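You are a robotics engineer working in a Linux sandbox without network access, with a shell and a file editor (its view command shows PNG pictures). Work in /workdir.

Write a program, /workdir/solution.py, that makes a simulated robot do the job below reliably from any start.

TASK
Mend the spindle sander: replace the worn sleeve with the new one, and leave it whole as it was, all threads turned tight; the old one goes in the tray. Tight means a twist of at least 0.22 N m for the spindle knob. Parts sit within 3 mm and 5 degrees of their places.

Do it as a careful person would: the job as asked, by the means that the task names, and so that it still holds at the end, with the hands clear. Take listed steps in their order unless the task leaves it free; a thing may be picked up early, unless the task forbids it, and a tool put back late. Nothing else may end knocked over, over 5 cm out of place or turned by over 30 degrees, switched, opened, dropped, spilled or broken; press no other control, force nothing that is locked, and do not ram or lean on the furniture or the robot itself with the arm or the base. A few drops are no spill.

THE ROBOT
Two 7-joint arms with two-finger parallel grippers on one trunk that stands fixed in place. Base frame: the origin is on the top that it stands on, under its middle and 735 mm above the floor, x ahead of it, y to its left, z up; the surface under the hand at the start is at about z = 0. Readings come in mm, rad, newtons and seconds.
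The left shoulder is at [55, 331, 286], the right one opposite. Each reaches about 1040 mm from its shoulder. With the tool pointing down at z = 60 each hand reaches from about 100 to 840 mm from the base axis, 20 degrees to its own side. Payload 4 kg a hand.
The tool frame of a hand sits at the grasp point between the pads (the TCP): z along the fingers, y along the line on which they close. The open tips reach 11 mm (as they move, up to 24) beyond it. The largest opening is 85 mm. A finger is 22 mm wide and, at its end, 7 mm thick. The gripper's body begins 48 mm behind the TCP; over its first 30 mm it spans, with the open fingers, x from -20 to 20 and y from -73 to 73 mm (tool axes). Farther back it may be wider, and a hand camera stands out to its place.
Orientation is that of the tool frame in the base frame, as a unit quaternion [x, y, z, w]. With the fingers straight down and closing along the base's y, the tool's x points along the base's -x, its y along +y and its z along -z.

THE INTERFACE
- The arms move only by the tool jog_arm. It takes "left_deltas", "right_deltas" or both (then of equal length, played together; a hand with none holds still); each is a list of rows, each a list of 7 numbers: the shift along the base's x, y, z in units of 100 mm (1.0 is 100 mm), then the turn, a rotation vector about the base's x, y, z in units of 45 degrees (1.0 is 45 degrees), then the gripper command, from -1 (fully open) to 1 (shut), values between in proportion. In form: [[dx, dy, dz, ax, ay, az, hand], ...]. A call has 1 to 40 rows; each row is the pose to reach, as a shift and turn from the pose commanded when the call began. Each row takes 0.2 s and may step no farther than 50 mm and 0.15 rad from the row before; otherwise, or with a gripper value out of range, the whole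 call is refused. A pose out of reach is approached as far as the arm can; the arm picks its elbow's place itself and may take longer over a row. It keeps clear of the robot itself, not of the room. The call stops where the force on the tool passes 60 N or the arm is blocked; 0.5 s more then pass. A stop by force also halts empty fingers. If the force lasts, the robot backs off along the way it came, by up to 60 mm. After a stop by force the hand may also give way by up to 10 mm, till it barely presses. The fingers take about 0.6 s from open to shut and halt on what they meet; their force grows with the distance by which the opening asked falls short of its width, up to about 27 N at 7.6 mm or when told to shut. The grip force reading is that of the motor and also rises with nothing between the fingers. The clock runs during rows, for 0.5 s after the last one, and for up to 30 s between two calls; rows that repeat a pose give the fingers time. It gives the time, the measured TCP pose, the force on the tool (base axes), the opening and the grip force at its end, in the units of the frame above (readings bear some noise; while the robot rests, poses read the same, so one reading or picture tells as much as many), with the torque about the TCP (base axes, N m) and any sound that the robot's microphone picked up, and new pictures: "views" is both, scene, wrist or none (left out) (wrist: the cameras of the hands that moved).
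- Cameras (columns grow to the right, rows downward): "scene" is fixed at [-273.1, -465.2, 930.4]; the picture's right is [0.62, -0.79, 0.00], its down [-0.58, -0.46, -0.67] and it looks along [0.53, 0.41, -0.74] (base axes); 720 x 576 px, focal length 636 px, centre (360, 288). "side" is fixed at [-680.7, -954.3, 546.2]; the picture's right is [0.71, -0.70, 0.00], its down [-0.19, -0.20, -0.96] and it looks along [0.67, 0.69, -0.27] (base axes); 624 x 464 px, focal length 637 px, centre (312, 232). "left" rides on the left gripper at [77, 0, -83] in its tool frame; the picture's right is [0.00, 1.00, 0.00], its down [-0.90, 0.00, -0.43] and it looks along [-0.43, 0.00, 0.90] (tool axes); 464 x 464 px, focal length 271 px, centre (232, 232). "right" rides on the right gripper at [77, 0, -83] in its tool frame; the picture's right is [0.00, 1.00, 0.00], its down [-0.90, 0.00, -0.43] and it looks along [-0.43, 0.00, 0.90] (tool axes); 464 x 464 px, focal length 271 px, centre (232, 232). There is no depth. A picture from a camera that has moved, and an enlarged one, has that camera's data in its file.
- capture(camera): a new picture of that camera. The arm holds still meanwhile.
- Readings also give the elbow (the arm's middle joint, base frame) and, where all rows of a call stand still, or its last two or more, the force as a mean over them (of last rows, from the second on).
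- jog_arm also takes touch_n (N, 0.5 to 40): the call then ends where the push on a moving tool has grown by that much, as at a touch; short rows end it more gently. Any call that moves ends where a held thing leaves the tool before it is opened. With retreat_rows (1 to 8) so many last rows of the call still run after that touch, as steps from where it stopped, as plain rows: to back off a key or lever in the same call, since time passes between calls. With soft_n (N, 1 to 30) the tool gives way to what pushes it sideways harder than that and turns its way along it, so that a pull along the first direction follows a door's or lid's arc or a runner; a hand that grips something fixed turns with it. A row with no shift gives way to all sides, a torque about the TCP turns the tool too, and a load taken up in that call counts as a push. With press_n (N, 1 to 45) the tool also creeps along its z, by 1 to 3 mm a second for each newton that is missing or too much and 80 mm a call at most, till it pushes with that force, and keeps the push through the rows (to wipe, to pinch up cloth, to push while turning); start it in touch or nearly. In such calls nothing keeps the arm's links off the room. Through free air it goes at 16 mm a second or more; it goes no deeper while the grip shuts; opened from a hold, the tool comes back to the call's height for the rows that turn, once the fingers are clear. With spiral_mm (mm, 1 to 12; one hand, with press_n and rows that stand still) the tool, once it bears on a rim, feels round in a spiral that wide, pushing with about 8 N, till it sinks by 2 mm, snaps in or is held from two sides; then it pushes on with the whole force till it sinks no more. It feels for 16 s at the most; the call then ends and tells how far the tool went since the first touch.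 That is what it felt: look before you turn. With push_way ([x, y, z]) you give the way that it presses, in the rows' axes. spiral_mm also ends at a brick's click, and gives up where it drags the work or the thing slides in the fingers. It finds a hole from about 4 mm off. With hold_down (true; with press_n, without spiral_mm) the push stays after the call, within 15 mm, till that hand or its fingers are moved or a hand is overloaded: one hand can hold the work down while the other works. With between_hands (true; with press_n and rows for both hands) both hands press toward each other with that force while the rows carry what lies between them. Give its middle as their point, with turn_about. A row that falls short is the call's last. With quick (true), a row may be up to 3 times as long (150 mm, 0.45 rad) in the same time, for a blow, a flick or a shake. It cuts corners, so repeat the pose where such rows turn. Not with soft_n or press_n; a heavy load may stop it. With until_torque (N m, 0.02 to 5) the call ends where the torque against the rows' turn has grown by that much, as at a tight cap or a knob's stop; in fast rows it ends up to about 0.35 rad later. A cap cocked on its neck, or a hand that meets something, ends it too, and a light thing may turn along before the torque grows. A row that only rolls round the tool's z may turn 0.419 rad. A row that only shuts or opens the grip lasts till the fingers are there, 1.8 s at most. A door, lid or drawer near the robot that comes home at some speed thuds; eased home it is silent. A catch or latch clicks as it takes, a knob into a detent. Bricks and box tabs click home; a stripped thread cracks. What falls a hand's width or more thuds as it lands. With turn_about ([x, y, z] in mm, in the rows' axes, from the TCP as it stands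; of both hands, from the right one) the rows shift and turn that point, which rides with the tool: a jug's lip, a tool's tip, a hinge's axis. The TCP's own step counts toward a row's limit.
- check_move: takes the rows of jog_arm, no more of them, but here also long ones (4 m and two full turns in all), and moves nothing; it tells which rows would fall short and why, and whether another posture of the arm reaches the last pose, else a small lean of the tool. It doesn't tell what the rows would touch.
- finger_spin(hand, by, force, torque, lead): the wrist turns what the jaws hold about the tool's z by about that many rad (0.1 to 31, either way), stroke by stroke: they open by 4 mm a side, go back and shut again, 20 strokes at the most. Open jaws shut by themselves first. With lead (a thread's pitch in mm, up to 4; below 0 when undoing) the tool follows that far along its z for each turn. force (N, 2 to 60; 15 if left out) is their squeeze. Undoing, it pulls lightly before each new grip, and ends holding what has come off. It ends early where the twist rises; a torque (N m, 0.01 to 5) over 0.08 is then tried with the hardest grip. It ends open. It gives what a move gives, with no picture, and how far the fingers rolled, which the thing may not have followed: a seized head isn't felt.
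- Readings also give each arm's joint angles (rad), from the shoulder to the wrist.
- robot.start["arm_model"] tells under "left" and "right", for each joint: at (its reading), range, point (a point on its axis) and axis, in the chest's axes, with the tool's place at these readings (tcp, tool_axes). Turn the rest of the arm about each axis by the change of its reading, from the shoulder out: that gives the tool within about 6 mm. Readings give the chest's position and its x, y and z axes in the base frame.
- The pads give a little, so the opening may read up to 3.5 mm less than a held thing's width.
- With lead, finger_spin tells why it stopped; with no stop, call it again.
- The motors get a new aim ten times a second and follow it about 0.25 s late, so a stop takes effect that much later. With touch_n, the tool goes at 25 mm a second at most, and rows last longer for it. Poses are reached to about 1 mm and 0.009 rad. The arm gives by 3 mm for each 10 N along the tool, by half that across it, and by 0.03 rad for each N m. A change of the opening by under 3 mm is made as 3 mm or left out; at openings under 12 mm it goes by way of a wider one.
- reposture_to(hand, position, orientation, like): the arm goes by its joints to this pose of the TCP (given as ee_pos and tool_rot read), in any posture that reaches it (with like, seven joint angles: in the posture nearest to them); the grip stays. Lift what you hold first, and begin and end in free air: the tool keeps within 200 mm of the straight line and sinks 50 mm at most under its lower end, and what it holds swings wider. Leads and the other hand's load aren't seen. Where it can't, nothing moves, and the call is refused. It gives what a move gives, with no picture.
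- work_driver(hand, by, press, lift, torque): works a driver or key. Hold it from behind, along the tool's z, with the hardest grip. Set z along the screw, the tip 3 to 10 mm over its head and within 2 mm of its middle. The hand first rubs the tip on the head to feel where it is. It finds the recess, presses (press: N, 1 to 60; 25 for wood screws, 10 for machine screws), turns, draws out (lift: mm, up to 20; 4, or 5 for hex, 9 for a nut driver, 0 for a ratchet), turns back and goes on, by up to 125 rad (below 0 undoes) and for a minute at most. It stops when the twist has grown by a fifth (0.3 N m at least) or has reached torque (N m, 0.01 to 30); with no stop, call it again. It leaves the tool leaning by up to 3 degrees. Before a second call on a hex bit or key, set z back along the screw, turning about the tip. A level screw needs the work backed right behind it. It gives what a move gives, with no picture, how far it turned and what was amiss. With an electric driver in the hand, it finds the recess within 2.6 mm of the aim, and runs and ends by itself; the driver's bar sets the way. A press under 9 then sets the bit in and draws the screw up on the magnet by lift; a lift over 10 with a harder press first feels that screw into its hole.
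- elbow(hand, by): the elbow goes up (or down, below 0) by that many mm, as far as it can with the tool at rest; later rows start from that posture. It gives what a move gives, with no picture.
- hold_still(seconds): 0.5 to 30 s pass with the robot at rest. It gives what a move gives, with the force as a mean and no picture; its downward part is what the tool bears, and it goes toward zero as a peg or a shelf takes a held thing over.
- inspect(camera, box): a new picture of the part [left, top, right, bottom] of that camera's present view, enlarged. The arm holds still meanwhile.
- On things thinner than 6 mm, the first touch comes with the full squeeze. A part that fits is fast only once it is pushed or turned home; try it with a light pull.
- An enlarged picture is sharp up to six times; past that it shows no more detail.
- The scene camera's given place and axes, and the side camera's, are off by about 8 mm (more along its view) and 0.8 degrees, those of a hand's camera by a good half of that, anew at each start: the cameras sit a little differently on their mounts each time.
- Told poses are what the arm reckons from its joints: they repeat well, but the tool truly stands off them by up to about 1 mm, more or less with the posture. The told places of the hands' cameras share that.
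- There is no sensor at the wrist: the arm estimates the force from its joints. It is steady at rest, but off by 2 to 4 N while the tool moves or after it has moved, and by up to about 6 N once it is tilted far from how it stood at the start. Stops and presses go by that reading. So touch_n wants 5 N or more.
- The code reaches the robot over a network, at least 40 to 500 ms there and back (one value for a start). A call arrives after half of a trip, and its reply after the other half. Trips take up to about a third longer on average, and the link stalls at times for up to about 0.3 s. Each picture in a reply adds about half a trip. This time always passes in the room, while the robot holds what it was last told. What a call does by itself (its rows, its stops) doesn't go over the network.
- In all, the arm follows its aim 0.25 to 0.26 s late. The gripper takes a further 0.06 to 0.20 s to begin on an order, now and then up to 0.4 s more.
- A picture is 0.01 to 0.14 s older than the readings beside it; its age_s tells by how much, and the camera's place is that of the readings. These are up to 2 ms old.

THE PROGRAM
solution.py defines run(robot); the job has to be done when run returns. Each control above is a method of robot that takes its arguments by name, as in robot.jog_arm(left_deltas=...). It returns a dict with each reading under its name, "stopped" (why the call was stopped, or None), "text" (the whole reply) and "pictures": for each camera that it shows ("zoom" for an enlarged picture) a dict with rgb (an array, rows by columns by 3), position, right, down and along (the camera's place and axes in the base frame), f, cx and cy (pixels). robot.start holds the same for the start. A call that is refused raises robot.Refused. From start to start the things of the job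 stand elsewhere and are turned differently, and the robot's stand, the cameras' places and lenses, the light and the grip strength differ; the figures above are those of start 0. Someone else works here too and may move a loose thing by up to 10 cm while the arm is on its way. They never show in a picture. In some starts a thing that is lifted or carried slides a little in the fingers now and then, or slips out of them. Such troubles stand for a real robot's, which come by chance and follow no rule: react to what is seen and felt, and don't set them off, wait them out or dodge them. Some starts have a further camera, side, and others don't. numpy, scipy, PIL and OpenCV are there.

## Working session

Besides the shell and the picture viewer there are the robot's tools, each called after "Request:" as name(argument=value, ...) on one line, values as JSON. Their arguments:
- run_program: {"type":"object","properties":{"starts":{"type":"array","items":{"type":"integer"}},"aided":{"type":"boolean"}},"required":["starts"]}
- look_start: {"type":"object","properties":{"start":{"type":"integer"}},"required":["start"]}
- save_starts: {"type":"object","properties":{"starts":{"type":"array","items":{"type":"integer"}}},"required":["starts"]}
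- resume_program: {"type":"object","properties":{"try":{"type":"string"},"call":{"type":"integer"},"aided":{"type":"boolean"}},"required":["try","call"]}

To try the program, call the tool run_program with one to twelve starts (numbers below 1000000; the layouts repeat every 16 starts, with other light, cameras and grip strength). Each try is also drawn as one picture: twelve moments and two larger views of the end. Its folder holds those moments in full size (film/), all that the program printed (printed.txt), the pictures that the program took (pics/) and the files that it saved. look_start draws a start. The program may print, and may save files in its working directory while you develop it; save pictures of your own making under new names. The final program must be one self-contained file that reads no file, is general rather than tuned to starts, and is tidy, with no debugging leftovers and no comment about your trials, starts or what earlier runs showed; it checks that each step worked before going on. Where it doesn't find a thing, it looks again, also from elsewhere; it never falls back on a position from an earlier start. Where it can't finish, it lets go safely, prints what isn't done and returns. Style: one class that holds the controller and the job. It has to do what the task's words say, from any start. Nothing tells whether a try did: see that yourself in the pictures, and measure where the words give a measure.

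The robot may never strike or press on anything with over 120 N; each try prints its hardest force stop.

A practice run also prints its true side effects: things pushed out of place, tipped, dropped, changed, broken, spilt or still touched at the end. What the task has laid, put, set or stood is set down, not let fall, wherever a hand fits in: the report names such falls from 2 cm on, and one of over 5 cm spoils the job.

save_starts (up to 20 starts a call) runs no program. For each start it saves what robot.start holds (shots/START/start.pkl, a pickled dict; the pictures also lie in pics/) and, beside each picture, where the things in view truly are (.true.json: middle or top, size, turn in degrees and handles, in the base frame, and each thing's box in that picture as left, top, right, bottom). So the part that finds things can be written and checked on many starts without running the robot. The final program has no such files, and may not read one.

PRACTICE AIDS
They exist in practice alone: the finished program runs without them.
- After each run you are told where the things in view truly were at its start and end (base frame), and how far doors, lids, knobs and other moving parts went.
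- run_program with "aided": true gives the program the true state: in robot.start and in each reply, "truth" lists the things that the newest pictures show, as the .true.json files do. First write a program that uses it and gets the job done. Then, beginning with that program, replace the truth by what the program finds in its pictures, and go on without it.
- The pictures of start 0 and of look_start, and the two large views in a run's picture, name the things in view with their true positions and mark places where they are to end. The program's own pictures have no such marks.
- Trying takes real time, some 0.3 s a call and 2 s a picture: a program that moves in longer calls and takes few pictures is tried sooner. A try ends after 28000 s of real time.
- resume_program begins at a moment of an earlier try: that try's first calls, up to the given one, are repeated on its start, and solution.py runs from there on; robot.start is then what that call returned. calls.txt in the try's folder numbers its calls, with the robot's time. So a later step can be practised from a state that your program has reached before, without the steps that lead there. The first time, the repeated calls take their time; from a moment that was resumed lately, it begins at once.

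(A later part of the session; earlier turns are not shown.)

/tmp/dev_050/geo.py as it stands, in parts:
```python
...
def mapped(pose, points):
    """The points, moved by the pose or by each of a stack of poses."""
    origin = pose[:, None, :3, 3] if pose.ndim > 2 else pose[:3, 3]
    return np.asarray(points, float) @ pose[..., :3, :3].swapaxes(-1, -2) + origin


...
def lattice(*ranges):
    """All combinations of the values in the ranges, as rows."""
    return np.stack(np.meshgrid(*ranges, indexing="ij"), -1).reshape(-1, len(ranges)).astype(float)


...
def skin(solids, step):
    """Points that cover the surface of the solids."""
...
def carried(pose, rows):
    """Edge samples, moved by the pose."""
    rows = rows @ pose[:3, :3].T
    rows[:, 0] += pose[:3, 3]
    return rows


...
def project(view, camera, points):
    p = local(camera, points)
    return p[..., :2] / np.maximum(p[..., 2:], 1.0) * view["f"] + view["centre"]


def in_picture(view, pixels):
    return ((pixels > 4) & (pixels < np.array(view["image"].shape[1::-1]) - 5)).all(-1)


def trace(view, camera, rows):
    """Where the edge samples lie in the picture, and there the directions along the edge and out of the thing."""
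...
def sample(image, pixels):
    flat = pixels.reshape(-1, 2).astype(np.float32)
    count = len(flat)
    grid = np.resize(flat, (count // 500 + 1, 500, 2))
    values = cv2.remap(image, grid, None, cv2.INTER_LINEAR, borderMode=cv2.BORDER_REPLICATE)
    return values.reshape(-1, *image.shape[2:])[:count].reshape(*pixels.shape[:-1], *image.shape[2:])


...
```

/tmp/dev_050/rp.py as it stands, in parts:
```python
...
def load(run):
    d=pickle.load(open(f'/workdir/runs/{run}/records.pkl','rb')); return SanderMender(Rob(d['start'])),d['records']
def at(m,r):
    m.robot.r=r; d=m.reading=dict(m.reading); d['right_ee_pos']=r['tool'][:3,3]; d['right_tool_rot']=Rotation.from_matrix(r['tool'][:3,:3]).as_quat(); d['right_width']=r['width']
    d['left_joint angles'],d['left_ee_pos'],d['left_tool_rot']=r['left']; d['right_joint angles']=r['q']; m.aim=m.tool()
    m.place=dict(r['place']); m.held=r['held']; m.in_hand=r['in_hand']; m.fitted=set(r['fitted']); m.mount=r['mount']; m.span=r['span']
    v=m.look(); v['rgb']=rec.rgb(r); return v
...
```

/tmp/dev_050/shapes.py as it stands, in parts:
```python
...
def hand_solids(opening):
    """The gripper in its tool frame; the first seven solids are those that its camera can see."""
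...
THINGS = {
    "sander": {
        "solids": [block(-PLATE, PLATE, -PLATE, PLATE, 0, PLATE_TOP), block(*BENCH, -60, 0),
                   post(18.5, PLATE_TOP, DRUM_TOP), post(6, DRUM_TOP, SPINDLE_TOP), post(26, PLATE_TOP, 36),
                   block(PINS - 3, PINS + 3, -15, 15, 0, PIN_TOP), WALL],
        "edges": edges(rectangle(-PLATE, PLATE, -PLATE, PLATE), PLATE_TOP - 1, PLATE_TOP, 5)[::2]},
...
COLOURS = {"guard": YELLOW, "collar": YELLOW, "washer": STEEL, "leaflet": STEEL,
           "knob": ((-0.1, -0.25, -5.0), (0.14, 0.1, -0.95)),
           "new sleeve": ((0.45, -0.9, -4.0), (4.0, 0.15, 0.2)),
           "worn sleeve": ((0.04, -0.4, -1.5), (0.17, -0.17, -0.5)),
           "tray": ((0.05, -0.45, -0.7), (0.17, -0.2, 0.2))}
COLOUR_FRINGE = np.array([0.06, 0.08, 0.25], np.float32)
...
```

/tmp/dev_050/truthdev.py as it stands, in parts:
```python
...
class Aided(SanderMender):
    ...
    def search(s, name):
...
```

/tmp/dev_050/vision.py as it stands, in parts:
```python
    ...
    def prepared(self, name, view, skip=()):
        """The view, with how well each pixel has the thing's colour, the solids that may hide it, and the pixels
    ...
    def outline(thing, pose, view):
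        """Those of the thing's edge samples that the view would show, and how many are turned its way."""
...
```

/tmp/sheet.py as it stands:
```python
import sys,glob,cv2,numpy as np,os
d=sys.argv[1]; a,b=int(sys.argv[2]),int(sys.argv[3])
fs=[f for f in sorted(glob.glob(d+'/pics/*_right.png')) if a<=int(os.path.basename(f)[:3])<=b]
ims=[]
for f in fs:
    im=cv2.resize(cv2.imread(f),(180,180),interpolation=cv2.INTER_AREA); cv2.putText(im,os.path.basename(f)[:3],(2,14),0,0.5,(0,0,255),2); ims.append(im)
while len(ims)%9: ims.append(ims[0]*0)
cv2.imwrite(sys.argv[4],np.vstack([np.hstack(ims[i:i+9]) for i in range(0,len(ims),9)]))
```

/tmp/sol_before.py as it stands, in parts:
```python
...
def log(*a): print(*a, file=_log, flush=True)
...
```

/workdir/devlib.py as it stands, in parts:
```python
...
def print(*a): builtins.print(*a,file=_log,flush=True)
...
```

Request:
run_program(starts=[3025,3026,3027,3028,3029,3030,3031,3032,3033,3034,3035,3036])

```text
start 3025: the program ran to its end; ended at 738 s after 313 calls; force stops 0; side effects: none; picture: runs/054_start3025/film.png
truly, at the start (base frame, mm): new sleeve middle [373.0, 42.0, 37.0], turned 23.0 degrees; drum washer middle [186.0, 32.0, 116.0], turned -97.0 degrees; brass collar middle [186.0, 32.0, 127.0], turned -97.0 degrees; spindle guard middle [218.0, 29.0, 101.0], turned -97.0 degrees; spindle knob middle [186.0, 32.0, 147.0], turned -97.0 degrees; worn sleeve middle [186.0, 32.0, 73.0], turned -97.0 degrees; worn tray top [268.0, 259.0, 6.0], turned -97.0 degrees; tray middle [268.0, 259.0, 18.0], turned -97.0 degrees; leaflet middle [251.0, -316.0, 133.0], turned -99.0 degrees
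truly, at the end (base frame, mm): new sleeve middle [186.0, 33.0, 73.0], turned 2.0 degrees; drum washer middle [186.0, 32.0, 116.0], turned 8.0 degrees; brass collar middle [186.0, 33.0, 127.0], turned -97.0 degrees; spindle guard middle [218.0, 29.0, 101.0], turned -97.0 degrees; spindle knob middle [186.0, 32.0, 147.0], turned 41.0 degrees; worn sleeve middle [268.0, 260.0, 43.0], turned -96.0 degrees; worn tray top [268.0, 259.0, 6.0], turned -97.0 degrees; tray middle [268.0, 259.0, 18.0], turned -97.0 degrees; leaflet middle [251.0, -316.0, 133.0], turned -99.0 degrees

start 3026: the program ran to its end; ended at 795 s after 325 calls; force stops 0; side effects: none; picture: runs/054_start3026/film.png
truly, at the start (base frame, mm): new sleeve middle [95.0, -88.0, 37.0], turned -84.0 degrees; drum washer middle [186.0, 132.0, 116.0], turned -97.0 degrees; brass collar middle [186.0, 132.0, 127.0], turned -97.0 degrees; spindle guard middle [218.0, 129.0, 101.0], turned -97.0 degrees; spindle knob middle [186.0, 132.0, 147.0], turned -97.0 degrees; worn sleeve middle [186.0, 132.0, 73.0], turned -97.0 degrees; worn tray top [268.0, 359.0, 6.0], turned -97.0 degrees; leaflet middle [279.0, -215.0, 133.0], turned -95.0 degrees; tray middle [268.0, 359.0, 18.0], turned -97.0 degrees
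truly, at the end (base frame, mm): new sleeve middle [186.0, 133.0, 73.0], turned -91.0 degrees; drum washer middle [186.0, 132.0, 116.0], turned 174.0 degrees; brass collar middle [187.0, 132.0, 127.0], turned 173.0 degrees; spindle guard middle [218.0, 129.0, 101.0], turned -97.0 degrees; spindle knob middle [186.0, 132.0, 147.0], turned 143.0 degrees; worn sleeve middle [268.0, 360.0, 43.0], turned -97.0 degrees; worn tray top [268.0, 359.0, 6.0], turned -97.0 degrees; tray middle [268.0, 359.0, 18.0], turned -97.0 degrees; leaflet middle [279.0, -215.0, 133.0], turned -95.0 degrees

start 3027: the program ran to its end; ended at 699 s after 316 calls; force stops 0; side effects: none; picture: runs/054_start3027/film.png
truly, at the start (base frame, mm): new sleeve middle [103.0, -82.0, 37.0], turned -6.0 degrees; drum washer middle [186.0, 132.0, 116.0], turned -96.0 degrees; brass collar middle [186.0, 132.0, 127.0], turned -96.0 degrees; spindle guard middle [218.0, 129.0, 101.0], turned -96.0 degrees; spindle knob middle [186.0, 132.0, 147.0], turned -96.0 degrees; worn sleeve middle [186.0, 132.0, 73.0], turned -96.0 degrees; worn tray top [268.0, 360.0, 6.0], turned -96.0 degrees; leaflet middle [293.0, -222.0, 133.0], turned -96.0 degrees; tray middle [268.0, 360.0, 18.0], turned -96.0 degrees
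truly, at the end (base frame, mm): new sleeve middle [187.0, 132.0, 73.0], turned -27.0 degrees; drum washer middle [186.0, 132.0, 116.0], turned 174.0 degrees; brass collar middle [186.0, 132.0, 127.0], turned -127.0 degrees; spindle guard middle [218.0, 129.0, 101.0], turned -97.0 degrees; spindle knob middle [186.0, 132.0, 147.0], turned 140.0 degrees; worn sleeve middle [268.0, 360.0, 43.0], turned -96.0 degrees; worn tray top [268.0, 360.0, 6.0], turned -97.0 degrees; tray middle [268.0, 360.0, 18.0], turned -97.0 degrees; leaflet middle [293.0, -222.0, 133.0], turned -96.0 degrees

start 3028: the program ran to its end; ended at 776 s after 324 calls; force stops 0; side effects: none; picture: runs/054_start3028/film.png
truly, at the start (base frame, mm): new sleeve middle [51.0, -113.0, 37.0], turned -177.0 degrees; drum washer middle [186.0, 32.0, 116.0], turned -97.0 degrees; brass collar middle [186.0, 32.0, 127.0], turned -97.0 degrees; spindle guard middle [218.0, 29.0, 101.0], turned -97.0 degrees; spindle knob middle [186.0, 32.0, 147.0], turned -97.0 degrees; worn sleeve middle [186.0, 32.0, 73.0], turned -97.0 degrees; worn tray top [268.0, 259.0, 6.0], turned -97.0 degrees; tray middle [268.0, 259.0, 18.0], turned -97.0 degrees; leaflet middle [278.0, -326.0, 133.0], turned -95.0 degrees
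truly, at the end (base frame, mm): new sleeve middle [186.0, 32.0, 73.0], turned -168.0 degrees; drum washer middle [186.0, 32.0, 116.0], turned 54.0 degrees; brass collar middle [186.0, 32.0, 127.0], turned -52.0 degrees; spindle guard middle [218.0, 28.0, 101.0], turned -96.0 degrees; spindle knob middle [186.0, 32.0, 147.0], turned 33.0 degrees; worn sleeve middle [267.0, 259.0, 43.0], turned -126.0 degrees; worn tray top [268.0, 259.0, 6.0], turned -97.0 degrees; tray middle [268.0, 259.0, 18.0], turned -97.0 degrees; leaflet middle [278.0, -326.0, 133.0], turned -95.0 degrees

start 3029: the program ran to its end; ended at 248 s after 84 calls; force stops 0; side effects: none; picture: runs/054_start3029/film.png
truly, at the start (base frame, mm): new sleeve middle [125.0, -157.0, 37.0], turned 104.0 degrees; drum washer middle [186.0, 32.0, 116.0], turned -97.0 degrees; brass collar middle [186.0, 32.0, 127.0], turned -97.0 degrees; spindle guard middle [218.0, 29.0, 101.0], turned -97.0 degrees; spindle knob middle [186.0, 32.0, 147.0], turned -97.0 degrees; worn sleeve middle [186.0, 32.0, 73.0], turned -97.0 degrees; worn tray top [268.0, 259.0, 6.0], turned -97.0 degrees; tray middle [268.0, 259.0, 18.0], turned -97.0 degrees; leaflet middle [290.0, -313.0, 133.0], turned -96.0 degrees
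truly, at the end (base frame, mm): new sleeve middle [125.0, -157.0, 37.0], turned 104.0 degrees; drum washer middle [186.0, 32.0, 116.0], turned -97.0 degrees; brass collar middle [186.0, 32.0, 127.0], turned -97.0 degrees; spindle guard middle [218.0, 29.0, 101.0], turned -97.0 degrees; spindle knob middle [186.0, 32.0, 147.0], turned -97.0 degrees; worn sleeve middle [186.0, 32.0, 73.0], turned -97.0 degrees; worn tray top [268.0, 259.0, 6.0], turned -97.0 degrees
Stopped, because the tray is nowhere to be seen. Not done: take the guard off; take the knob off; take the collar off; take the washer off; put the worn sleeve in the tray; put the new sleeve on; put the washer on; put the collar on; put the knob on; put the guard on.

start 3030: the program ran to its end; ended at 685 s after 311 calls; force stops 0; side effects: none; picture: runs/054_start3030/film.png
truly, at the start (base frame, mm): new sleeve middle [123.0, -45.0, 37.0], turned -18.0 degrees; drum washer middle [186.0, 132.0, 116.0], turned -96.0 degrees; brass collar middle [186.0, 132.0, 127.0], turned -96.0 degrees; spindle guard middle [218.0, 129.0, 101.0], turned -96.0 degrees; spindle knob middle [186.0, 132.0, 147.0], turned -96.0 degrees; worn sleeve middle [186.0, 132.0, 73.0], turned -96.0 degrees; worn tray top [268.0, 360.0, 6.0], turned -96.0 degrees; tray middle [268.0, 360.0, 18.0], turned -96.0 degrees; leaflet middle [283.0, -210.0, 133.0], turned -95.0 degrees
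truly, at the end (base frame, mm): new sleeve middle [187.0, 132.0, 73.0], turned -70.0 degrees; drum washer middle [186.0, 132.0, 116.0], turned 173.0 degrees; brass collar middle [186.0, 132.0, 127.0], turned -126.0 degrees; spindle guard middle [219.0, 129.0, 101.0], turned -96.0 degrees; spindle knob middle [186.0, 132.0, 147.0], turned 151.0 degrees; worn sleeve middle [267.0, 360.0, 43.0], turned -96.0 degrees; worn tray top [268.0, 360.0, 6.0], turned -97.0 degrees; tray middle [268.0, 360.0, 18.0], turned -97.0 degrees; leaflet middle [283.0, -210.0, 133.0], turned -95.0 degrees

start 3031: the program ran to its end; ended at 671 s after 306 calls; force stops 0; side effects: none; picture: runs/054_start3031/film.png
truly, at the start (base frame, mm): new sleeve middle [355.0, 121.0, 37.0], turned -28.0 degrees; drum washer middle [186.0, 82.0, 116.0], turned -97.0 degrees; brass collar middle [186.0, 82.0, 127.0], turned -97.0 degrees; spindle guard middle [218.0, 79.0, 101.0], turned -97.0 degrees; spindle knob middle [186.0, 82.0, 147.0], turned -97.0 degrees; worn sleeve middle [186.0, 82.0, 73.0], turned -97.0 degrees; worn tray top [268.0, 309.0, 6.0], turned -97.0 degrees; leaflet middle [286.0, -263.0, 133.0], turned -96.0 degrees; tray middle [268.0, 309.0, 18.0], turned -97.0 degrees
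truly, at the end (base frame, mm): new sleeve middle [186.0, 82.0, 73.0], turned -50.0 degrees; drum washer middle [186.0, 82.0, 116.0], turned -102.0 degrees; brass collar middle [186.0, 82.0, 127.0], turned -52.0 degrees; spindle guard middle [218.0, 79.0, 101.0], turned -96.0 degrees; spindle knob middle [186.0, 82.0, 147.0], turned 48.0 degrees; worn sleeve middle [267.0, 310.0, 43.0], turned -97.0 degrees; worn tray top [268.0, 309.0, 6.0], turned -97.0 degrees; tray middle [268.0, 309.0, 18.0], turned -97.0 degrees; leaflet middle [286.0, -263.0, 133.0], turned -96.0 degrees

start 3032: the program ran to its end; ended at 669 s after 319 calls; force stops 0; side effects: none; picture: runs/054_start3032/film.png
truly, at the start (base frame, mm): new sleeve middle [77.0, -128.0, 37.0], turned -54.0 degrees; drum washer middle [186.0, 32.0, 116.0], turned -97.0 degrees; brass collar middle [186.0, 32.0, 127.0], turned -97.0 degrees; spindle guard middle [218.0, 29.0, 101.0], turned -97.0 degrees; spindle knob middle [186.0, 32.0, 147.0], turned -97.0 degrees; worn sleeve middle [186.0, 32.0, 73.0], turned -97.0 degrees; worn tray top [268.0, 259.0, 6.0], turned -97.0 degrees; tray middle [268.0, 259.0, 18.0], turned -97.0 degrees; leaflet middle [280.0, -323.0, 133.0], turned -96.0 degrees
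truly, at the end (base frame, mm): new sleeve middle [186.0, 32.0, 73.0], turned -46.0 degrees; drum washer middle [187.0, 32.0, 116.0], turned -96.0 degrees; brass collar middle [186.0, 33.0, 127.0], turned -112.0 degrees; spindle guard middle [218.0, 28.0, 101.0], turned -96.0 degrees; spindle knob middle [186.0, 32.0, 147.0], turned 40.0 degrees; worn sleeve middle [267.0, 260.0, 43.0], turned -97.0 degrees; worn tray top [268.0, 259.0, 6.0], turned -97.0 degrees; tray middle [268.0, 259.0, 18.0], turned -97.0 degrees; leaflet middle [280.0, -323.0, 133.0], turned -96.0 degrees

start 3033: the program ran to its end; ended at 700 s after 313 calls; force stops 0; side effects: none; picture: runs/054_start3033/film.png
truly, at the start (base frame, mm): new sleeve middle [23.0, 97.0, 37.0], turned -144.0 degrees; drum washer middle [186.0, 132.0, 116.0], turned -97.0 degrees; brass collar middle [186.0, 132.0, 127.0], turned -97.0 degrees; spindle guard middle [218.0, 129.0, 101.0], turned -97.0 degrees; spindle knob middle [186.0, 132.0, 147.0], turned -97.0 degrees; worn sleeve middle [186.0, 132.0, 73.0], turned -97.0 degrees; worn tray top [268.0, 359.0, 6.0], turned -97.0 degrees; leaflet middle [269.0, -229.0, 133.0], turned -96.0 degrees; tray middle [268.0, 359.0, 18.0], turned -97.0 degrees
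truly, at the end (base frame, mm): new sleeve middle [186.0, 132.0, 73.0], turned 179.0 degrees; drum washer middle [187.0, 132.0, 116.0], turned -6.0 degrees; brass collar middle [186.0, 132.0, 127.0], turned 158.0 degrees; spindle guard middle [218.0, 128.0, 101.0], turned -96.0 degrees; spindle knob middle [186.0, 132.0, 147.0], turned 144.0 degrees; worn sleeve middle [266.0, 360.0, 43.0], turned -112.0 degrees; worn tray top [268.0, 359.0, 6.0], turned -97.0 degrees; tray middle [268.0, 359.0, 18.0], turned -97.0 degrees; leaflet middle [269.0, -229.0, 133.0], turned -96.0 degrees

start 3034: the program ran to its end; ended at 698 s after 310 calls; force stops 0; side effects: none; picture: runs/054_start3034/film.png
truly, at the start (base frame, mm): new sleeve middle [85.0, -162.0, 37.0], turned -25.0 degrees; drum washer middle [186.0, 82.0, 116.0], turned -96.0 degrees; brass collar middle [186.0, 82.0, 127.0], turned -96.0 degrees; spindle guard middle [218.0, 79.0, 101.0], turned -96.0 degrees; spindle knob middle [186.0, 82.0, 147.0], turned -96.0 degrees; worn sleeve middle [186.0, 82.0, 73.0], turned -96.0 degrees; worn tray top [268.0, 310.0, 6.0], turned -96.0 degrees; leaflet middle [293.0, -272.0, 133.0], turned -96.0 degrees; tray middle [268.0, 310.0, 18.0], turned -96.0 degrees
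truly, at the end (base frame, mm): new sleeve middle [186.0, 82.0, 73.0], turned -32.0 degrees; drum washer middle [187.0, 83.0, 116.0], turned -142.0 degrees; brass collar middle [187.0, 83.0, 127.0], turned -51.0 degrees; spindle guard middle [218.0, 79.0, 101.0], turned -96.0 degrees; spindle knob middle [186.0, 82.0, 147.0], turned 42.0 degrees; worn sleeve middle [267.0, 310.0, 43.0], turned -97.0 degrees; worn tray top [268.0, 310.0, 6.0], turned -97.0 degrees; tray middle [268.0, 310.0, 18.0], turned -97.0 degrees; leaflet middle [293.0, -272.0, 133.0], turned -96.0 degrees

start 3035: the program ran to its end; ended at 699 s after 320 calls; force stops 0; side effects: none; picture: runs/054_start3035/film.png
truly, at the start (base frame, mm): new sleeve middle [122.0, -93.0, 37.0], turned -167.0 degrees; drum washer middle [186.0, 132.0, 116.0], turned -97.0 degrees; brass collar middle [186.0, 132.0, 127.0], turned -97.0 degrees; spindle guard middle [218.0, 129.0, 101.0], turned -97.0 degrees; spindle knob middle [186.0, 132.0, 147.0], turned -97.0 degrees; worn sleeve middle [186.0, 132.0, 73.0], turned -97.0 degrees; worn tray top [268.0, 359.0, 6.0], turned -97.0 degrees; tray middle [268.0, 359.0, 18.0], turned -97.0 degrees; leaflet middle [292.0, -222.0, 133.0], turned -97.0 degrees
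truly, at the end (base frame, mm): new sleeve middle [186.0, 131.0, 73.0], turned 172.0 degrees; drum washer middle [186.0, 133.0, 116.0], turned 107.0 degrees; brass collar middle [186.0, 132.0, 127.0], turned 174.0 degrees; spindle guard middle [219.0, 129.0, 101.0], turned -96.0 degrees; spindle knob middle [186.0, 132.0, 147.0], turned 153.0 degrees; worn sleeve middle [268.0, 360.0, 43.0], turned -97.0 degrees; worn tray top [268.0, 359.0, 6.0], turned -97.0 degrees; tray middle [268.0, 359.0, 18.0], turned -97.0 degrees; leaflet middle [292.0, -222.0, 133.0], turned -97.0 degrees

start 3036: the program ran to its end; ended at 720 s after 318 calls; force stops 0; side effects: none; picture: runs/054_start3036/film.png
truly, at the start (base frame, mm): new sleeve middle [125.0, -105.0, 37.0], turned -73.0 degrees; drum washer middle [186.0, 132.0, 116.0], turned -97.0 degrees; brass collar middle [186.0, 132.0, 127.0], turned -97.0 degrees; spindle guard middle [218.0, 129.0, 101.0], turned -97.0 degrees; spindle knob middle [186.0, 132.0, 147.0], turned -97.0 degrees; worn sleeve middle [186.0, 132.0, 73.0], turned -97.0 degrees; worn tray top [268.0, 359.0, 6.0], turned -97.0 degrees; tray middle [268.0, 359.0, 18.0], turned -97.0 degrees; leaflet middle [280.0, -219.0, 133.0], turned -93.0 degrees
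truly, at the end (base frame, mm): new sleeve middle [186.0, 132.0, 73.0], turned -87.0 degrees; drum washer middle [186.0, 132.0, 116.0], turned 174.0 degrees; brass collar middle [186.0, 132.0, 127.0], turned -127.0 degrees; spindle guard middle [219.0, 129.0, 101.0], turned -97.0 degrees; spindle knob middle [186.0, 132.0, 147.0], turned 153.0 degrees; worn sleeve middle [269.0, 360.0, 43.0], turned -97.0 degrees; worn tray top [268.0, 359.0, 6.0], turned -97.0 degrees; tray middle [268.0, 359.0, 18.0], turned -97.0 degrees; leaflet middle [280.0, -219.0, 133.0], turned -93.0 degrees
```

```bash
cd /workdir; for d in runs/054_*; do echo "$d printed=$(wc -c < $d/printed.txt) spins=$(grep -c finger_spin $d/calls.txt) captures=$(grep -c capture $d/calls.txt) calls=$(wc -l < $d/calls.txt)"; cat $d/printed.txt; done
```

```text
runs/054_start3025 printed=0 spins=2 captures=67 calls=313
runs/054_start3026 printed=0 spins=2 captures=67 calls=325
runs/054_start3027 printed=0 spins=2 captures=70 calls=316
runs/054_start3028 printed=0 spins=2 captures=67 calls=324
runs/054_start3029 printed=269 spins=0 captures=29 calls=84
Stopped, because the tray is nowhere to be seen. Not done: take the guard off; take the knob off; take the collar off; take the washer off; put the worn sleeve in the tray; put the new sleeve on; put the washer on; put the collar on; put the knob on; put the guard on.
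runs/054_start3030 printed=0 spins=2 captures=67 calls=311
runs/054_start3031 printed=0 spins=2 captures=67 calls=306
runs/054_start3032 printed=0 spins=2 captures=67 calls=319
runs/054_start3033 printed=0 spins=2 captures=67 calls=313
runs/054_start3034 printed=0 spins=2 captures=67 calls=310
runs/054_start3035 printed=0 spins=2 captures=71 calls=320
runs/054_start3036 printed=0 spins=2 captures=71 calls=318
```

```bash
cd /workdir; python3 /tmp/sheet.py runs/054_start3029 0 400 /tmp/s3029.png; ls runs/054_start3029/pics | grep right.png | tr '\n' ' '; cat runs/054_start3029/pics/0{0[1-9],1}*_right.json | head -c 700; echo; cat dev/rec.py; cat dev/l2.py
```

```text
000_right.png 018_right.png 021_right.png 023_right.png 026_right.png 028_right.png 032_right.png 035_right.png 036_right.png 041_right.png 044_right.png 046_right.png 049_right.png 053_right.png 056_right.png 061_right.png 064_right.png 067_right.png 071_right.png 075_right.png 078_right.png 081_right.png 084_right.png 088_right.png 090_right.png 093_right.png 097_right.png 100_right.png 104_right.png 106_right.png {"position": [183.8, 51.1, 483.4], "right": [0.0014, 1.0, 0.0006], "down": [0.9022, -0.0014, 0.4314], "along": [0.4314, -0.0001, -0.9022], "f": 270.7, "cx": 232.0, "cy": 232.0, "age_s": 0.04}
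import pickle,sys,cv2,numpy as np
def load(run):
    d=pickle.load(open(f'/workdir/runs/{run}/records.pkl','rb')); return d['records'] if isinstance(d,dict) else d
def rgb(r): return cv2.imdecode(r['rgb'],1)
def sheet(ims,cols,out='/workdir/pics/a.png',size=None):
    if size: ims=[cv2.resize(i,(size,size),interpolation=cv2.INTER_AREA) for i in ims]
    ims=list(ims)+[np.zeros_like(ims[0])]*(-len(ims)%cols)
    cv2.imwrite(out,np.vstack([np.hstack(ims[i:i+cols]) for i in range(0,len(ims),cols)])[:,:,::-1])
def label(im,t):
    im=im.copy(); cv2.putText(im,t,(4,18),0,0.6,(0,0,0),3); cv2.putText(im,t,(4,18),0,0.6,(0,255,255),1); return im
if __name__=='__main__':
    R=load(sys.argv[1]); a,b=int(sys.argv[2]),int(sys.argv[3]); print(len(R))
    sheet([label(rgb(r),f"{i} {r['tag']}") for i,r in list(enumerate(R))[a:b]],int(sys.argv[4]),size=int(sys.argv[5]))
"""Replays every recorded close look: l2.py RUN..."""
from rp import *
import glob
for run in sys.argv[1:]:
    try: m,R=load(run)
    except Exception as e: print(run,'skip',e); continue
    for i in range(1,len(R)-1):
        if not(R[i]['tag'].startswith('view_from') and R[i+1]['tag'].startswith('view_from') and not R[i-1]['tag'].startswith('view_from')) or 'tray' not in R[i]['place']: continue
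        miss=[n for n in SITES if n not in R[i]['place'] and n!=R[i]['held']]
        if len(miss)!=1: continue
        name=miss[0]; t=R[i+1]['truth'].get(name) or R[i]['truth'].get(name)
        if not t: continue
        if max(np.hypot(*(R[k]['tool'][:2,3]-t['centre'][:2])) for k in (i,i+1))>100: continue
        t0=time.time(); g=at(m,R[i-1]); sc0,p=0,frame(np.array(t['centre'])+(300,0,0)); vs=[at(m,R[k]) for k in (i,i+1)]
        if p is None: continue
        q=list(vs); m.view_from=lambda o:[q.pop(0)]; ok=m.examine(name,p,g); P=m.place.get(name)
        e=middle(name,P)-t['centre'] if ok else None; dt=abs(tilt(P)-t['tilt']) if ok else 0
        if ok and not THINGS[name]['period']: dt=min(dt,abs(180-tilt(P)-t['tilt']))
        bad=not ok or np.linalg.norm(e)>3.5 or dt>6
        print('BAD' if bad else 'ok ',run,i,name,round(sc0,2),ok and (e.round(),round(tilt(P)),t['tilt']),round(time.time()-t0),flush=True)cat: 'runs/054_start3029/pics/00[1-9]*_right.json': No such file or directory
```

View /tmp/s3029.png

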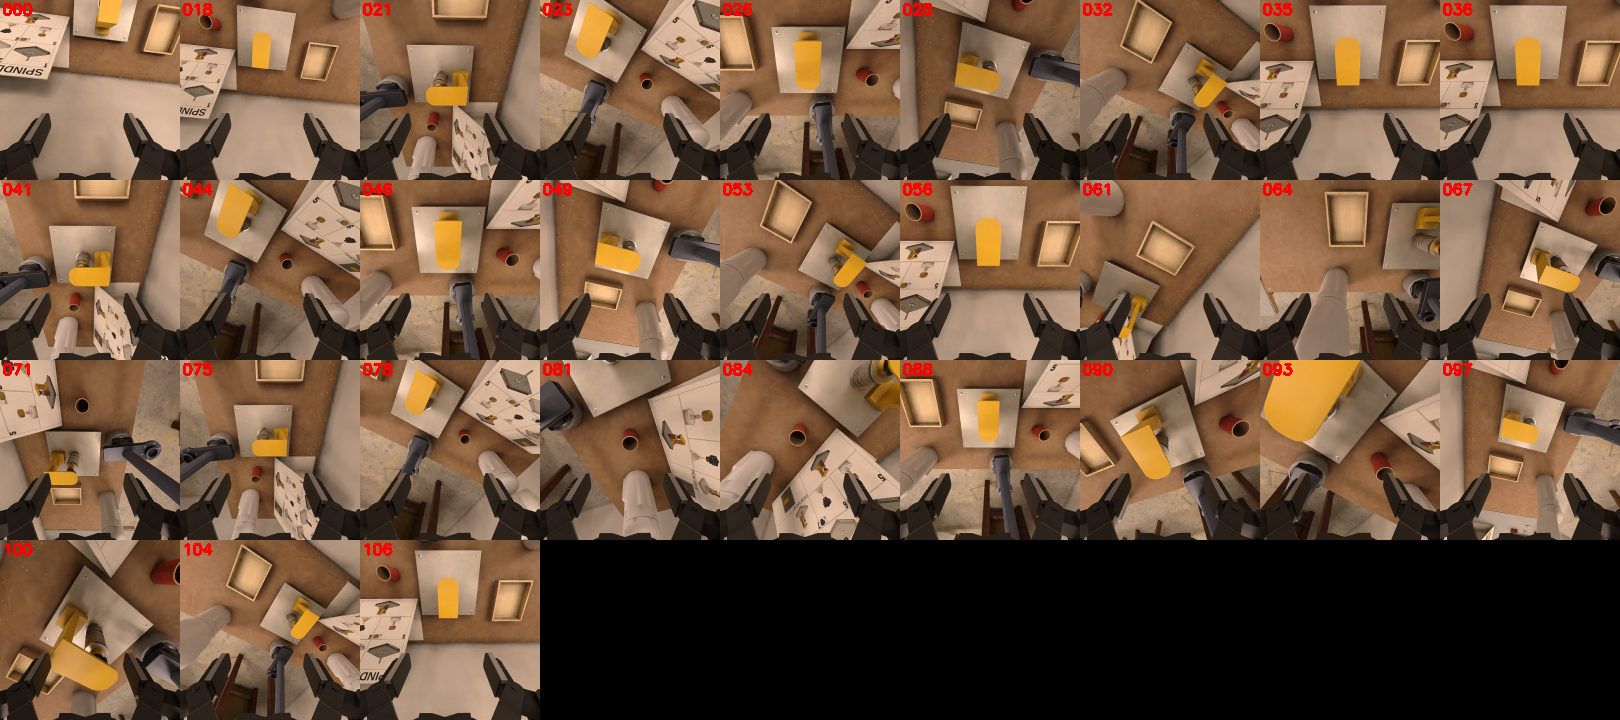

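```bash
cd /workdir/dev; cat rp.py; ls ../runs | wc -l; ls ../runs/*/records.pkl | wc -l; ls ../shots | wc -l; cat > c1.py <<'E'
"""Colour cast of the right camera over all recorded starts, from the fingers and the whole picture."""
import glob,cv2,numpy as np,os,re
np.set_printoptions(precision=3,suppress=True,linewidth=200)
def col(f):
    rgb=cv2.imread(f)[:,:,::-1].astype(np.float32)/255
    r,g,b=np.log(cv2.GaussianBlur(rgb,(0,0),1.0)+0.016).transpose(2,0,1); return np.dstack([r-g,b-g,g]),rgb
seen={}
for f in glob.glob('/workdir/shots/*/pics/000_right.png'): seen[int(f.split('/')[3])]=f
for f in glob.glob('/workdir/runs/*/pics/000_right.png'): seen.setdefault(int(re.search(r'start(\d+)',f)[1]),f)
rows=[]
for n,f in sorted(seen.items()):
    c,rgb=col(f); fin=np.vstack([rgb[385:440,20:70].reshape(-1,3),rgb[385:440,394:444].reshape(-1,3)]).mean(0)
    wall=np.median(c[300:400,170:290].reshape(-1,3),0)
    rows.append([n,np.log(fin[0]/fin[1]),np.log(fin[2]/fin[1]),np.log(fin[1]),*wall])
a=np.array(rows); print(len(a))
for q in (0,.02,.1,.5,.9,.98,1): print(q,np.quantile(a[:,1:],q,0))
print(a[np.argsort(-a[:,1])[:8]]); print(a[np.argsort(a[:,1])[:5]]); print(np.corrcoef(a[:,1:].T))
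E
python3 c1.py
```

```text
"""Replay of recorded pictures through the perception code."""
import sys,pickle,time,rec,collections
exec(''.join(open(f'/workdir/dev/{n}.py').read() for n in('geo','shapes','consts','motion','vision','job')))
np.set_printoptions(precision=2,suppress=True,linewidth=200)
def middle(n,p): return mapped(p,(32-PINS if n=='guard' else 0,0,THINGS[n]['height']/2))
class Rob:
    def __init__(s,start): s.start=start
    def capture(s,camera): return dict(pictures=dict(right=dict(rgb=rec.rgb(s.r),f=s.r['f'],cx=s.r['cx'],cy=s.r['cy'])))
def load(run):
    d=pickle.load(open(f'/workdir/runs/{run}/records.pkl','rb')); return SanderMender(Rob(d['start'])),d['records']
def at(m,r):
    m.robot.r=r; d=m.reading=dict(m.reading); d['right_ee_pos']=r['tool'][:3,3]; d['right_tool_rot']=Rotation.from_matrix(r['tool'][:3,:3]).as_quat(); d['right_width']=r['width']
    d['left_joint angles'],d['left_ee_pos'],d['left_tool_rot']=r['left']; d['right_joint angles']=r['q']; m.aim=m.tool()
    m.place=dict(r['place']); m.held=r['held']; m.in_hand=r['in_hand']; m.fitted=set(r['fitted']); m.mount=r['mount']; m.span=r['span']
    v=m.look(); v['rgb']=rec.rgb(r); return v
def draw(m,name,pose,v,sc=1,thing=None,im=None,col=(0,255,0)):
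    v=m.prepared(name,v); rows=m.outline(thing or THINGS[name],pose,v)[0]
    if im is None: im=cv2.resize(v['rgb'],None,fx=sc,fy=sc,interpolation=cv2.INTER_CUBIC)
    for p in project(v,v['camera'],mapped(pose,rows[:,0])): cv2.circle(im,tuple(int(q) for q in np.round(((p+0.5)*sc-0.5)*8)),6,col,-1,cv2.LINE_AA,3)
    return im
145
61
90
159
0 [-0.046 -0.226 -2.325 -0.045 -0.169 -0.705]
0.02 [-0.024 -0.216 -2.205 -0.029 -0.152 -0.634]
0.1 [ 0.002 -0.176 -2.108 -0.007 -0.121 -0.581]
0.5 [ 0.049 -0.113 -1.927  0.028 -0.082 -0.453]
0.9 [ 0.104 -0.059 -1.693  0.064 -0.046 -0.331]
0.98 [ 0.149 -0.038 -1.478  0.101 -0.03  -0.256]
1 [ 0.234 -0.024 -1.167  0.174 -0.018 -0.142]
[[3029.       0.234   -0.223   -2.065    0.174   -0.169   -0.507]
 [  50.       0.165   -0.165   -2.027    0.107   -0.118   -0.493]
 [3027.       0.154   -0.155   -1.895    0.094   -0.105   -0.456]
 [3013.       0.151   -0.199   -1.96     0.106   -0.136   -0.471]
 [ 100.       0.134   -0.176   -2.175    0.076   -0.116   -0.584]
 [  35.       0.126   -0.146   -1.167    0.102   -0.119   -0.289]
 [   4.       0.124   -0.145   -1.876    0.076   -0.104   -0.488]
 [  58.       0.124   -0.118   -1.907    0.081   -0.089   -0.429]]
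[[  68.      -0.046   -0.091   -2.093   -0.04    -0.068   -0.51 ]
 [2076.      -0.043   -0.042   -1.683   -0.045   -0.028   -0.289]
 [2063.      -0.033   -0.085   -1.73    -0.039   -0.058   -0.253]
 [3021.      -0.025   -0.066   -2.112   -0.029   -0.047   -0.527]
 [2057.      -0.022   -0.066   -2.027   -0.022   -0.05    -0.465]]
[[ 1.    -0.659 -0.07   0.983 -0.663 -0.11 ]
 [-0.659  1.     0.063 -0.628  0.979  0.072]
 [-0.07   0.063  1.    -0.023  0.048  0.811]
 [ 0.983 -0.628 -0.023  1.    -0.659 -0.101]
 [-0.663  0.979  0.048 -0.659  1.     0.081]
 [-0.11   0.072  0.811 -0.101  0.081  1.   ]]
```

```bash
cd /workdir/dev; export OMP_NUM_THREADS=1 OPENBLAS_NUM_THREADS=1; cat > c2.py <<'E'
"""Per run: reference colours (fingers at the start, fingers in the survey, plate in the survey) and each thing's colour."""
from rp import *
import glob,re,os
runs={}
for f in sorted(glob.glob('/workdir/runs/*/records.pkl')): runs[int(re.search(r'start(\d+)',f)[1])]=f.split('/')[3]
out={}
for n,run in runs.items():
    try: m,R=load(run)
    except Exception as e: continue
    if len(R)<30 or 'left' not in R[0] or 'span' not in R[0]: continue
    D=collections.defaultdict(list)
    for i,r in enumerate(R):
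        v=at(m,r); cam=v['tool']@m.mount
        if i<7:
            pts=skin(hand_solids(v['opening'])[:6],4); px=project(v,m.mount,pts); px=px[in_picture(v,px)]
            D['fingers'+('0' if i==0 else '')].append(np.median(sample(v['colour'],px),0))
            if 'sander' in m.place:
                pts=mapped(m.place['sander'],lattice(range(-95,96,10),range(-95,96,10),[32])); px=project(v,cam,pts); ok=in_picture(v,px)
                D['plate'].append(np.median(sample(v['colour'],px[ok]),0))
        for name,pose in m.place.items():
            if name=='sander' or i<7: continue
            p=m.prepared(name,v); rows,facing=m.outline(THINGS[name],pose,p)
            if len(rows)<0.4*facing or len(rows)<10: continue
            px,al,ac=trace(p,cam,carried(pose,rows)); D[name].append(sample(v['colour'],px-2.6*ac))
    out[n]={k:np.vstack(x) for k,x in D.items()}; print(n,end=' ',flush=True)
pickle.dump(out,open('/tmp/cols2.pkl','wb'))
E
time python3 c2.py
```

```text
20 21 23 28 29 33 40 41 42 43 44 45 2003 46 50 51 52 53 54 55 56 57 58 59 60 61 62 63 64 65 66 67 68 69 70 71 
Still running in the background as job /tmp/bash_jobs.1000/65154b68f811 (pid 15355).
```

```bash
cd /workdir/dev; export OMP_NUM_THREADS=1 OPENBLAS_NUM_THREADS=1; cat > c3.py <<'E'
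import pickle,numpy as np
np.set_printoptions(precision=3,suppress=True,linewidth=200)
O=pickle.load(open('/tmp/cols2.pkl','rb')); ns=[n for n in O if all(k in O[n] for k in('plate','tray','washer','knob','worn sleeve','guard','collar','leaflet'))]; print(len(ns))
med={k:np.array([np.median(O[n][k],0) for n in ns]) for k in O[ns[0]]}
for k in('fingers0','fingers','plate'): print(k,np.median(med[k],0),med[k].std(0))
for name in('tray','washer','knob','worn sleeve','new sleeve','guard','collar','leaflet'):
    print(name,'median',np.median(med[name],0),'sd',med[name].std(0))
    for ref in('fingers0','fingers','plate'):
        k=[np.polyfit(med[ref][:,c],med[name][:,c],1) for c in range(3)]
        print('    ',ref,'slope',np.array([p[0] for p in k]),'resid',np.array([(med[name][:,c]-np.polyval(k[c],med[ref][:,c])).std() for c in range(3)]))
E
python3 c3.py
```

```text
27
fingers0 [ 0.045 -0.095 -1.68 ] [0.032 0.032 0.151]
fingers [ 0.058 -0.126 -1.84 ] [0.033 0.033 0.117]
plate [ 0.039 -0.123 -0.426] [0.028 0.028 0.084]
tray median [ 0.13  -0.279 -0.447] sd [0.027 0.027 0.09 ]
     fingers0 slope [0.807 0.766 0.388] resid [0.007 0.011 0.069]
     fingers slope [0.773 0.756 0.587] resid [0.007 0.01  0.059]
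     plate slope [0.936 0.901 0.817] resid [0.005 0.009 0.059]
washer median [ 0.032 -0.086 -0.545] sd [0.028 0.029 0.108]
     fingers0 slope [0.856 0.842 0.272] resid [0.004 0.01  0.099]
     fingers slope [0.822 0.819 0.614] resid [0.004 0.01  0.08 ]
     plate slope [0.967 0.905 0.656] resid [0.005 0.014 0.092]
knob median [ 0.054 -0.121 -1.314] sd [0.045 0.061 0.236]
     fingers0 slope [1.096 1.283 0.361] resid [0.028 0.046 0.23 ]
     fingers slope [1.059 1.269 0.617] resid [0.028 0.045 0.225]
     plate slope [1.218 1.376 1.532] resid [0.029 0.048 0.198]
worn sleeve median [ 0.162 -0.313 -0.899] sd [0.038 0.042 0.142]
     fingers0 slope [0.739 0.673 0.643] resid [0.029 0.036 0.104]
     fingers slope [0.712 0.694 0.929] resid [0.029 0.035 0.092]
     plate slope [0.863 0.761 1.211] resid [0.029 0.036 0.099]
new sleeve median [ 0.451 -0.352 -1.404] sd [0.179 0.047 0.181]
     fingers0 slope [1.3   1.293 0.656] resid [0.174 0.022 0.151]
     fingers slope [1.28  1.273 1.12 ] resid [0.174 0.02  0.125]
     plate slope [1.442 1.472 1.376] resid [0.174 0.022 0.139]
guard median [ 0.221 -1.257 -0.516] sd [0.028 0.073 0.104]
     fingers0 slope [0.801 1.203 0.308] resid [0.011 0.062 0.093]
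     fingers slope [0.776 1.185 0.613] resid [0.01  0.061 0.076]
     plate slope [0.921 1.512 0.578] resid [0.01  0.059 0.092]
collar median [ 0.251 -1.105 -0.824] sd [0.044 0.113 0.222]
     fingers0 slope [0.955 1.204 0.378] resid [0.031 0.106 0.214]
     fingers slope [0.93  1.155 1.141] resid [0.031 0.106 0.177]
     plate slope [1.079 1.169 0.589] resid [0.031 0.108 0.216]
leaflet median [ 0.041 -0.091 -0.454] sd [0.032 0.047 0.242]
     fingers0 slope [ 0.831  0.804 -0.282] resid [0.018 0.04  0.238]
     fingers slope [ 0.785  0.827 -0.483] resid [0.018 0.038 0.235]
     plate slope [ 0.981  0.951 -0.189] resid [0.016 0.039 0.242]
```

```bash
cd /workdir/dev; export OMP_NUM_THREADS=1 OPENBLAS_NUM_THREADS=1; cat > c4.py <<'E'
from rp import *
O=pickle.load(open('/tmp/cols2.pkl','rb')); ns=[n for n in O if all(k in O[n] for k in('plate','tray','washer','knob','worn sleeve','guard','collar','leaflet'))]
def like(name,c):
    low,high=np.array(COLOURS[name]); return (1-(np.maximum(low-c,c-high)/COLOUR_FRINGE).max(-1).clip(0,1)).mean()
for name in COLOURS:
    print(name)
    a=np.array([like(name,O[n][name]) for n in ns]); print('    raw     ',np.quantile(a,(0,.1,.5,1)))
    for ref in ((0.04,-0.12,-0.43),(0.02,-0.12,-0.43),(0.02,-0.10,-0.43),(0.02,-0.12,-0.38)):
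        a=np.array([like(name,O[n][name]-np.median(O[n]['plate'],0)+ref) for n in ns]); print('   ',ref,np.quantile(a,(0,.1,.5,1)))
    c=np.vstack([O[n][name]-np.median(O[n]['plate'],0)+(0.04,-0.12,-0.43) for n in ns]); print('    q10/50/90',*np.quantile(c,(.1,.5,.9),0),'box',COLOURS[name])
E
python3 c4.py
```

```text
guard
    raw      [0.83 0.96 0.99 1.  ]
    (0.04, -0.12, -0.43) [0.83 0.97 0.98 1.  ]
    (0.02, -0.12, -0.43) [0.83 0.96 0.98 1.  ]
    (0.02, -0.1, -0.43) [0.83 0.96 0.98 1.  ]
    (0.02, -0.12, -0.38) [0.84 0.97 0.99 1.  ]
    q10/50/90 [ 0.19 -1.57 -1.06] [ 0.22 -1.25 -0.53] [ 0.3  -0.91 -0.31] box ((0.08, -4.0, -1.6), (0.45, -0.56, 0.2))
collar
    raw      [0.82 0.88 0.94 0.98]
    (0.04, -0.12, -0.43) [0.83 0.89 0.94 0.98]
    (0.02, -0.12, -0.43) [0.83 0.89 0.94 0.98]
    (0.02, -0.1, -0.43) [0.82 0.88 0.93 0.97]
    (0.02, -0.12, -0.38) [0.83 0.89 0.94 0.98]
    q10/50/90 [ 0.17 -1.35 -1.34] [ 0.24 -1.08 -0.86] [ 0.33 -0.65 -0.35] box ((0.08, -4.0, -1.6), (0.45, -0.56, 0.2))
washer
    raw      [0.7  0.8  0.84 0.94]
    (0.04, -0.12, -0.43) [0.78 0.82 0.85 0.95]
    (0.02, -0.12, -0.43) [0.78 0.82 0.85 0.95]
    (0.02, -0.1, -0.43) [0.79 0.83 0.85 0.96]
    (0.02, -0.12, -0.38) [0.79 0.84 0.87 0.96]
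    q10/50/90 [ 0.01 -0.19 -1.27] [ 0.03 -0.08 -0.58] [ 0.12 -0.03 -0.14] box ((-0.08, -0.22, -1.1), (0.11, 0.05, 0.2))
leaflet
    raw      [0.43 0.75 0.93 1.  ]
    (0.04, -0.12, -0.43) [0.4  0.71 0.93 1.  ]
    (0.02, -0.12, -0.43) [0.4  0.71 0.93 1.  ]
    (0.02, -0.1, -0.43) [0.4  0.71 0.93 1.  ]
    (0.02, -0.12, -0.38) [0.48 0.74 0.95 1.  ]
    q10/50/90 [ 0.03 -0.16 -1.11] [ 0.04 -0.08 -0.42] [ 0.06 -0.07 -0.23] box ((-0.08, -0.22, -1.1), (0.11, 0.05, 0.2))
knob
    raw      [0.28 0.58 0.96 1.  ]
    (0.04, -0.12, -0.43) [0.29 0.63 0.97 1.  ]
    (0.02, -0.12, -0.43) [0.29 0.64 0.97 1.  ]
    (0.02, -0.1, -0.43) [0.29 0.64 0.98 1.  ]
    (0.02, -0.12, -0.38) [0.29 0.6  0.97 1.  ]
    q10/50/90 [ 0.03 -0.19 -1.99] [ 0.05 -0.11 -1.33] [ 0.09 -0.08 -0.61] box ((-0.1, -0.25, -5.0), (0.14, 0.1, -0.95))
new sleeve
    raw      [0.29 0.42 0.51 0.68]
    (0.04, -0.12, -0.43) [0.3  0.41 0.51 0.67]
    (0.02, -0.12, -0.43) [0.29 0.41 0.5  0.67]
    (0.02, -0.1, -0.43) [0.29 0.41 0.5  0.67]
    (0.02, -0.12, -0.38) [0.29 0.41 0.5  0.67]
    q10/50/90 [ 0.19 -0.44 -2.16] [ 0.34 -0.34 -1.38] [ 0.95 -0.23 -0.75] box ((0.45, -0.9, -4.0), (4.0, 0.15, 0.2))
worn sleeve
    raw      [0.18 0.47 0.71 0.93]
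    (0.04, -0.12, -0.43) [0.58 0.6  0.74 0.92]
    (0.02, -0.12, -0.43) [0.65 0.72 0.83 0.93]
    (0.02, -0.1, -0.43) [0.62 0.72 0.82 0.91]
    (0.02, -0.12, -0.38) [0.64 0.7  0.82 0.93]
    q10/50/90 [ 0.08 -0.41 -1.46] [ 0.17 -0.31 -0.91] [ 0.22 -0.18 -0.57] box ((0.04, -0.4, -1.5), (0.17, -0.17, -0.5))
tray
    raw      [0.37 0.62 0.7  0.76]
    (0.04, -0.12, -0.43) [0.61 0.64 0.7  0.75]
    (0.02, -0.12, -0.43) [0.61 0.64 0.7  0.75]
    (0.02, -0.1, -0.43) [0.6  0.64 0.7  0.75]
    (0.02, -0.12, -0.38) [0.62 0.65 0.71 0.76]
    q10/50/90 [ 0.1  -0.5  -1.53] [ 0.13 -0.27 -0.48] [ 0.27 -0.24 -0.28] box ((0.05, -0.45, -0.7), (0.17, -0.2, 0.2))
```

Request:
save_starts(starts=[4001,4002,4003,4004,4005,4006,4007,4008,4009,4010,4011,4012,4013,4014,4015,4016,4017,4018,4019,4020])

```text
shots/4001: start.pkl, pics/000_scene.true.json, pics/000_right.true.json, pics/000_left.true.json, pics/000_side.true.json
shots/4002: start.pkl, pics/000_scene.true.json, pics/000_right.true.json, pics/000_left.true.json, pics/000_side.true.json
shots/4003: start.pkl, pics/000_scene.true.json, pics/000_right.true.json, pics/000_left.true.json, pics/000_side.true.json
shots/4004: start.pkl, pics/000_scene.true.json, pics/000_right.true.json, pics/000_left.true.json, pics/000_side.true.json
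shots/4005: start.pkl, pics/000_scene.true.json, pics/000_right.true.json, pics/000_left.true.json, pics/000_side.true.json
shots/4006: start.pkl, pics/000_scene.true.json, pics/000_right.true.json, pics/000_left.true.json, pics/000_side.true.json
shots/4007: start.pkl, pics/000_scene.true.json, pics/000_right.true.json, pics/000_left.true.json, pics/000_side.true.json
shots/4008: start.pkl, pics/000_scene.true.json, pics/000_right.true.json, pics/000_left.true.json, pics/000_side.true.json
shots/4009: start.pkl, pics/000_scene.true.json, pics/000_right.true.json, pics/000_left.true.json, pics/000_side.true.json
shots/4010: start.pkl, pics/000_scene.true.json, pics/000_right.true.json, pics/000_left.true.json, pics/000_side.true.json
shots/4011: start.pkl, pics/000_scene.true.json, pics/000_right.true.json, pics/000_left.true.json, pics/000_side.true.json
shots/4012: start.pkl, pics/000_scene.true.json, pics/000_right.true.json, pics/000_left.true.json, pics/000_side.true.json
shots/4013: start.pkl, pics/000_scene.true.json, pics/000_right.true.json, pics/000_left.true.json, pics/000_side.true.json
shots/4014: start.pkl, pics/000_scene.true.json, pics/000_right.true.json, pics/000_left.true.json, pics/000_side.true.json
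shots/4015: start.pkl, pics/000_scene.true.json, pics/000_right.true.json, pics/000_left.true.json, pics/000_side.true.json
shots/4016: start.pkl, pics/000_scene.true.json, pics/000_right.true.json, pics/000_left.true.json, pics/000_side.true.json
shots/4017: start.pkl, pics/000_scene.true.json, pics/000_right.true.json, pics/000_left.true.json, pics/000_side.true.json
shots/4018: start.pkl, pics/000_scene.true.json, pics/000_right.true.json, pics/000_left.true.json, pics/000_side.true.json
shots/4019: start.pkl, pics/000_scene.true.json, pics/000_right.true.json, pics/000_left.true.json, pics/000_side.true.json
shots/4020: start.pkl, pics/000_scene.true.json, pics/000_right.true.json, pics/000_left.true.json, pics/000_side.true.json
```

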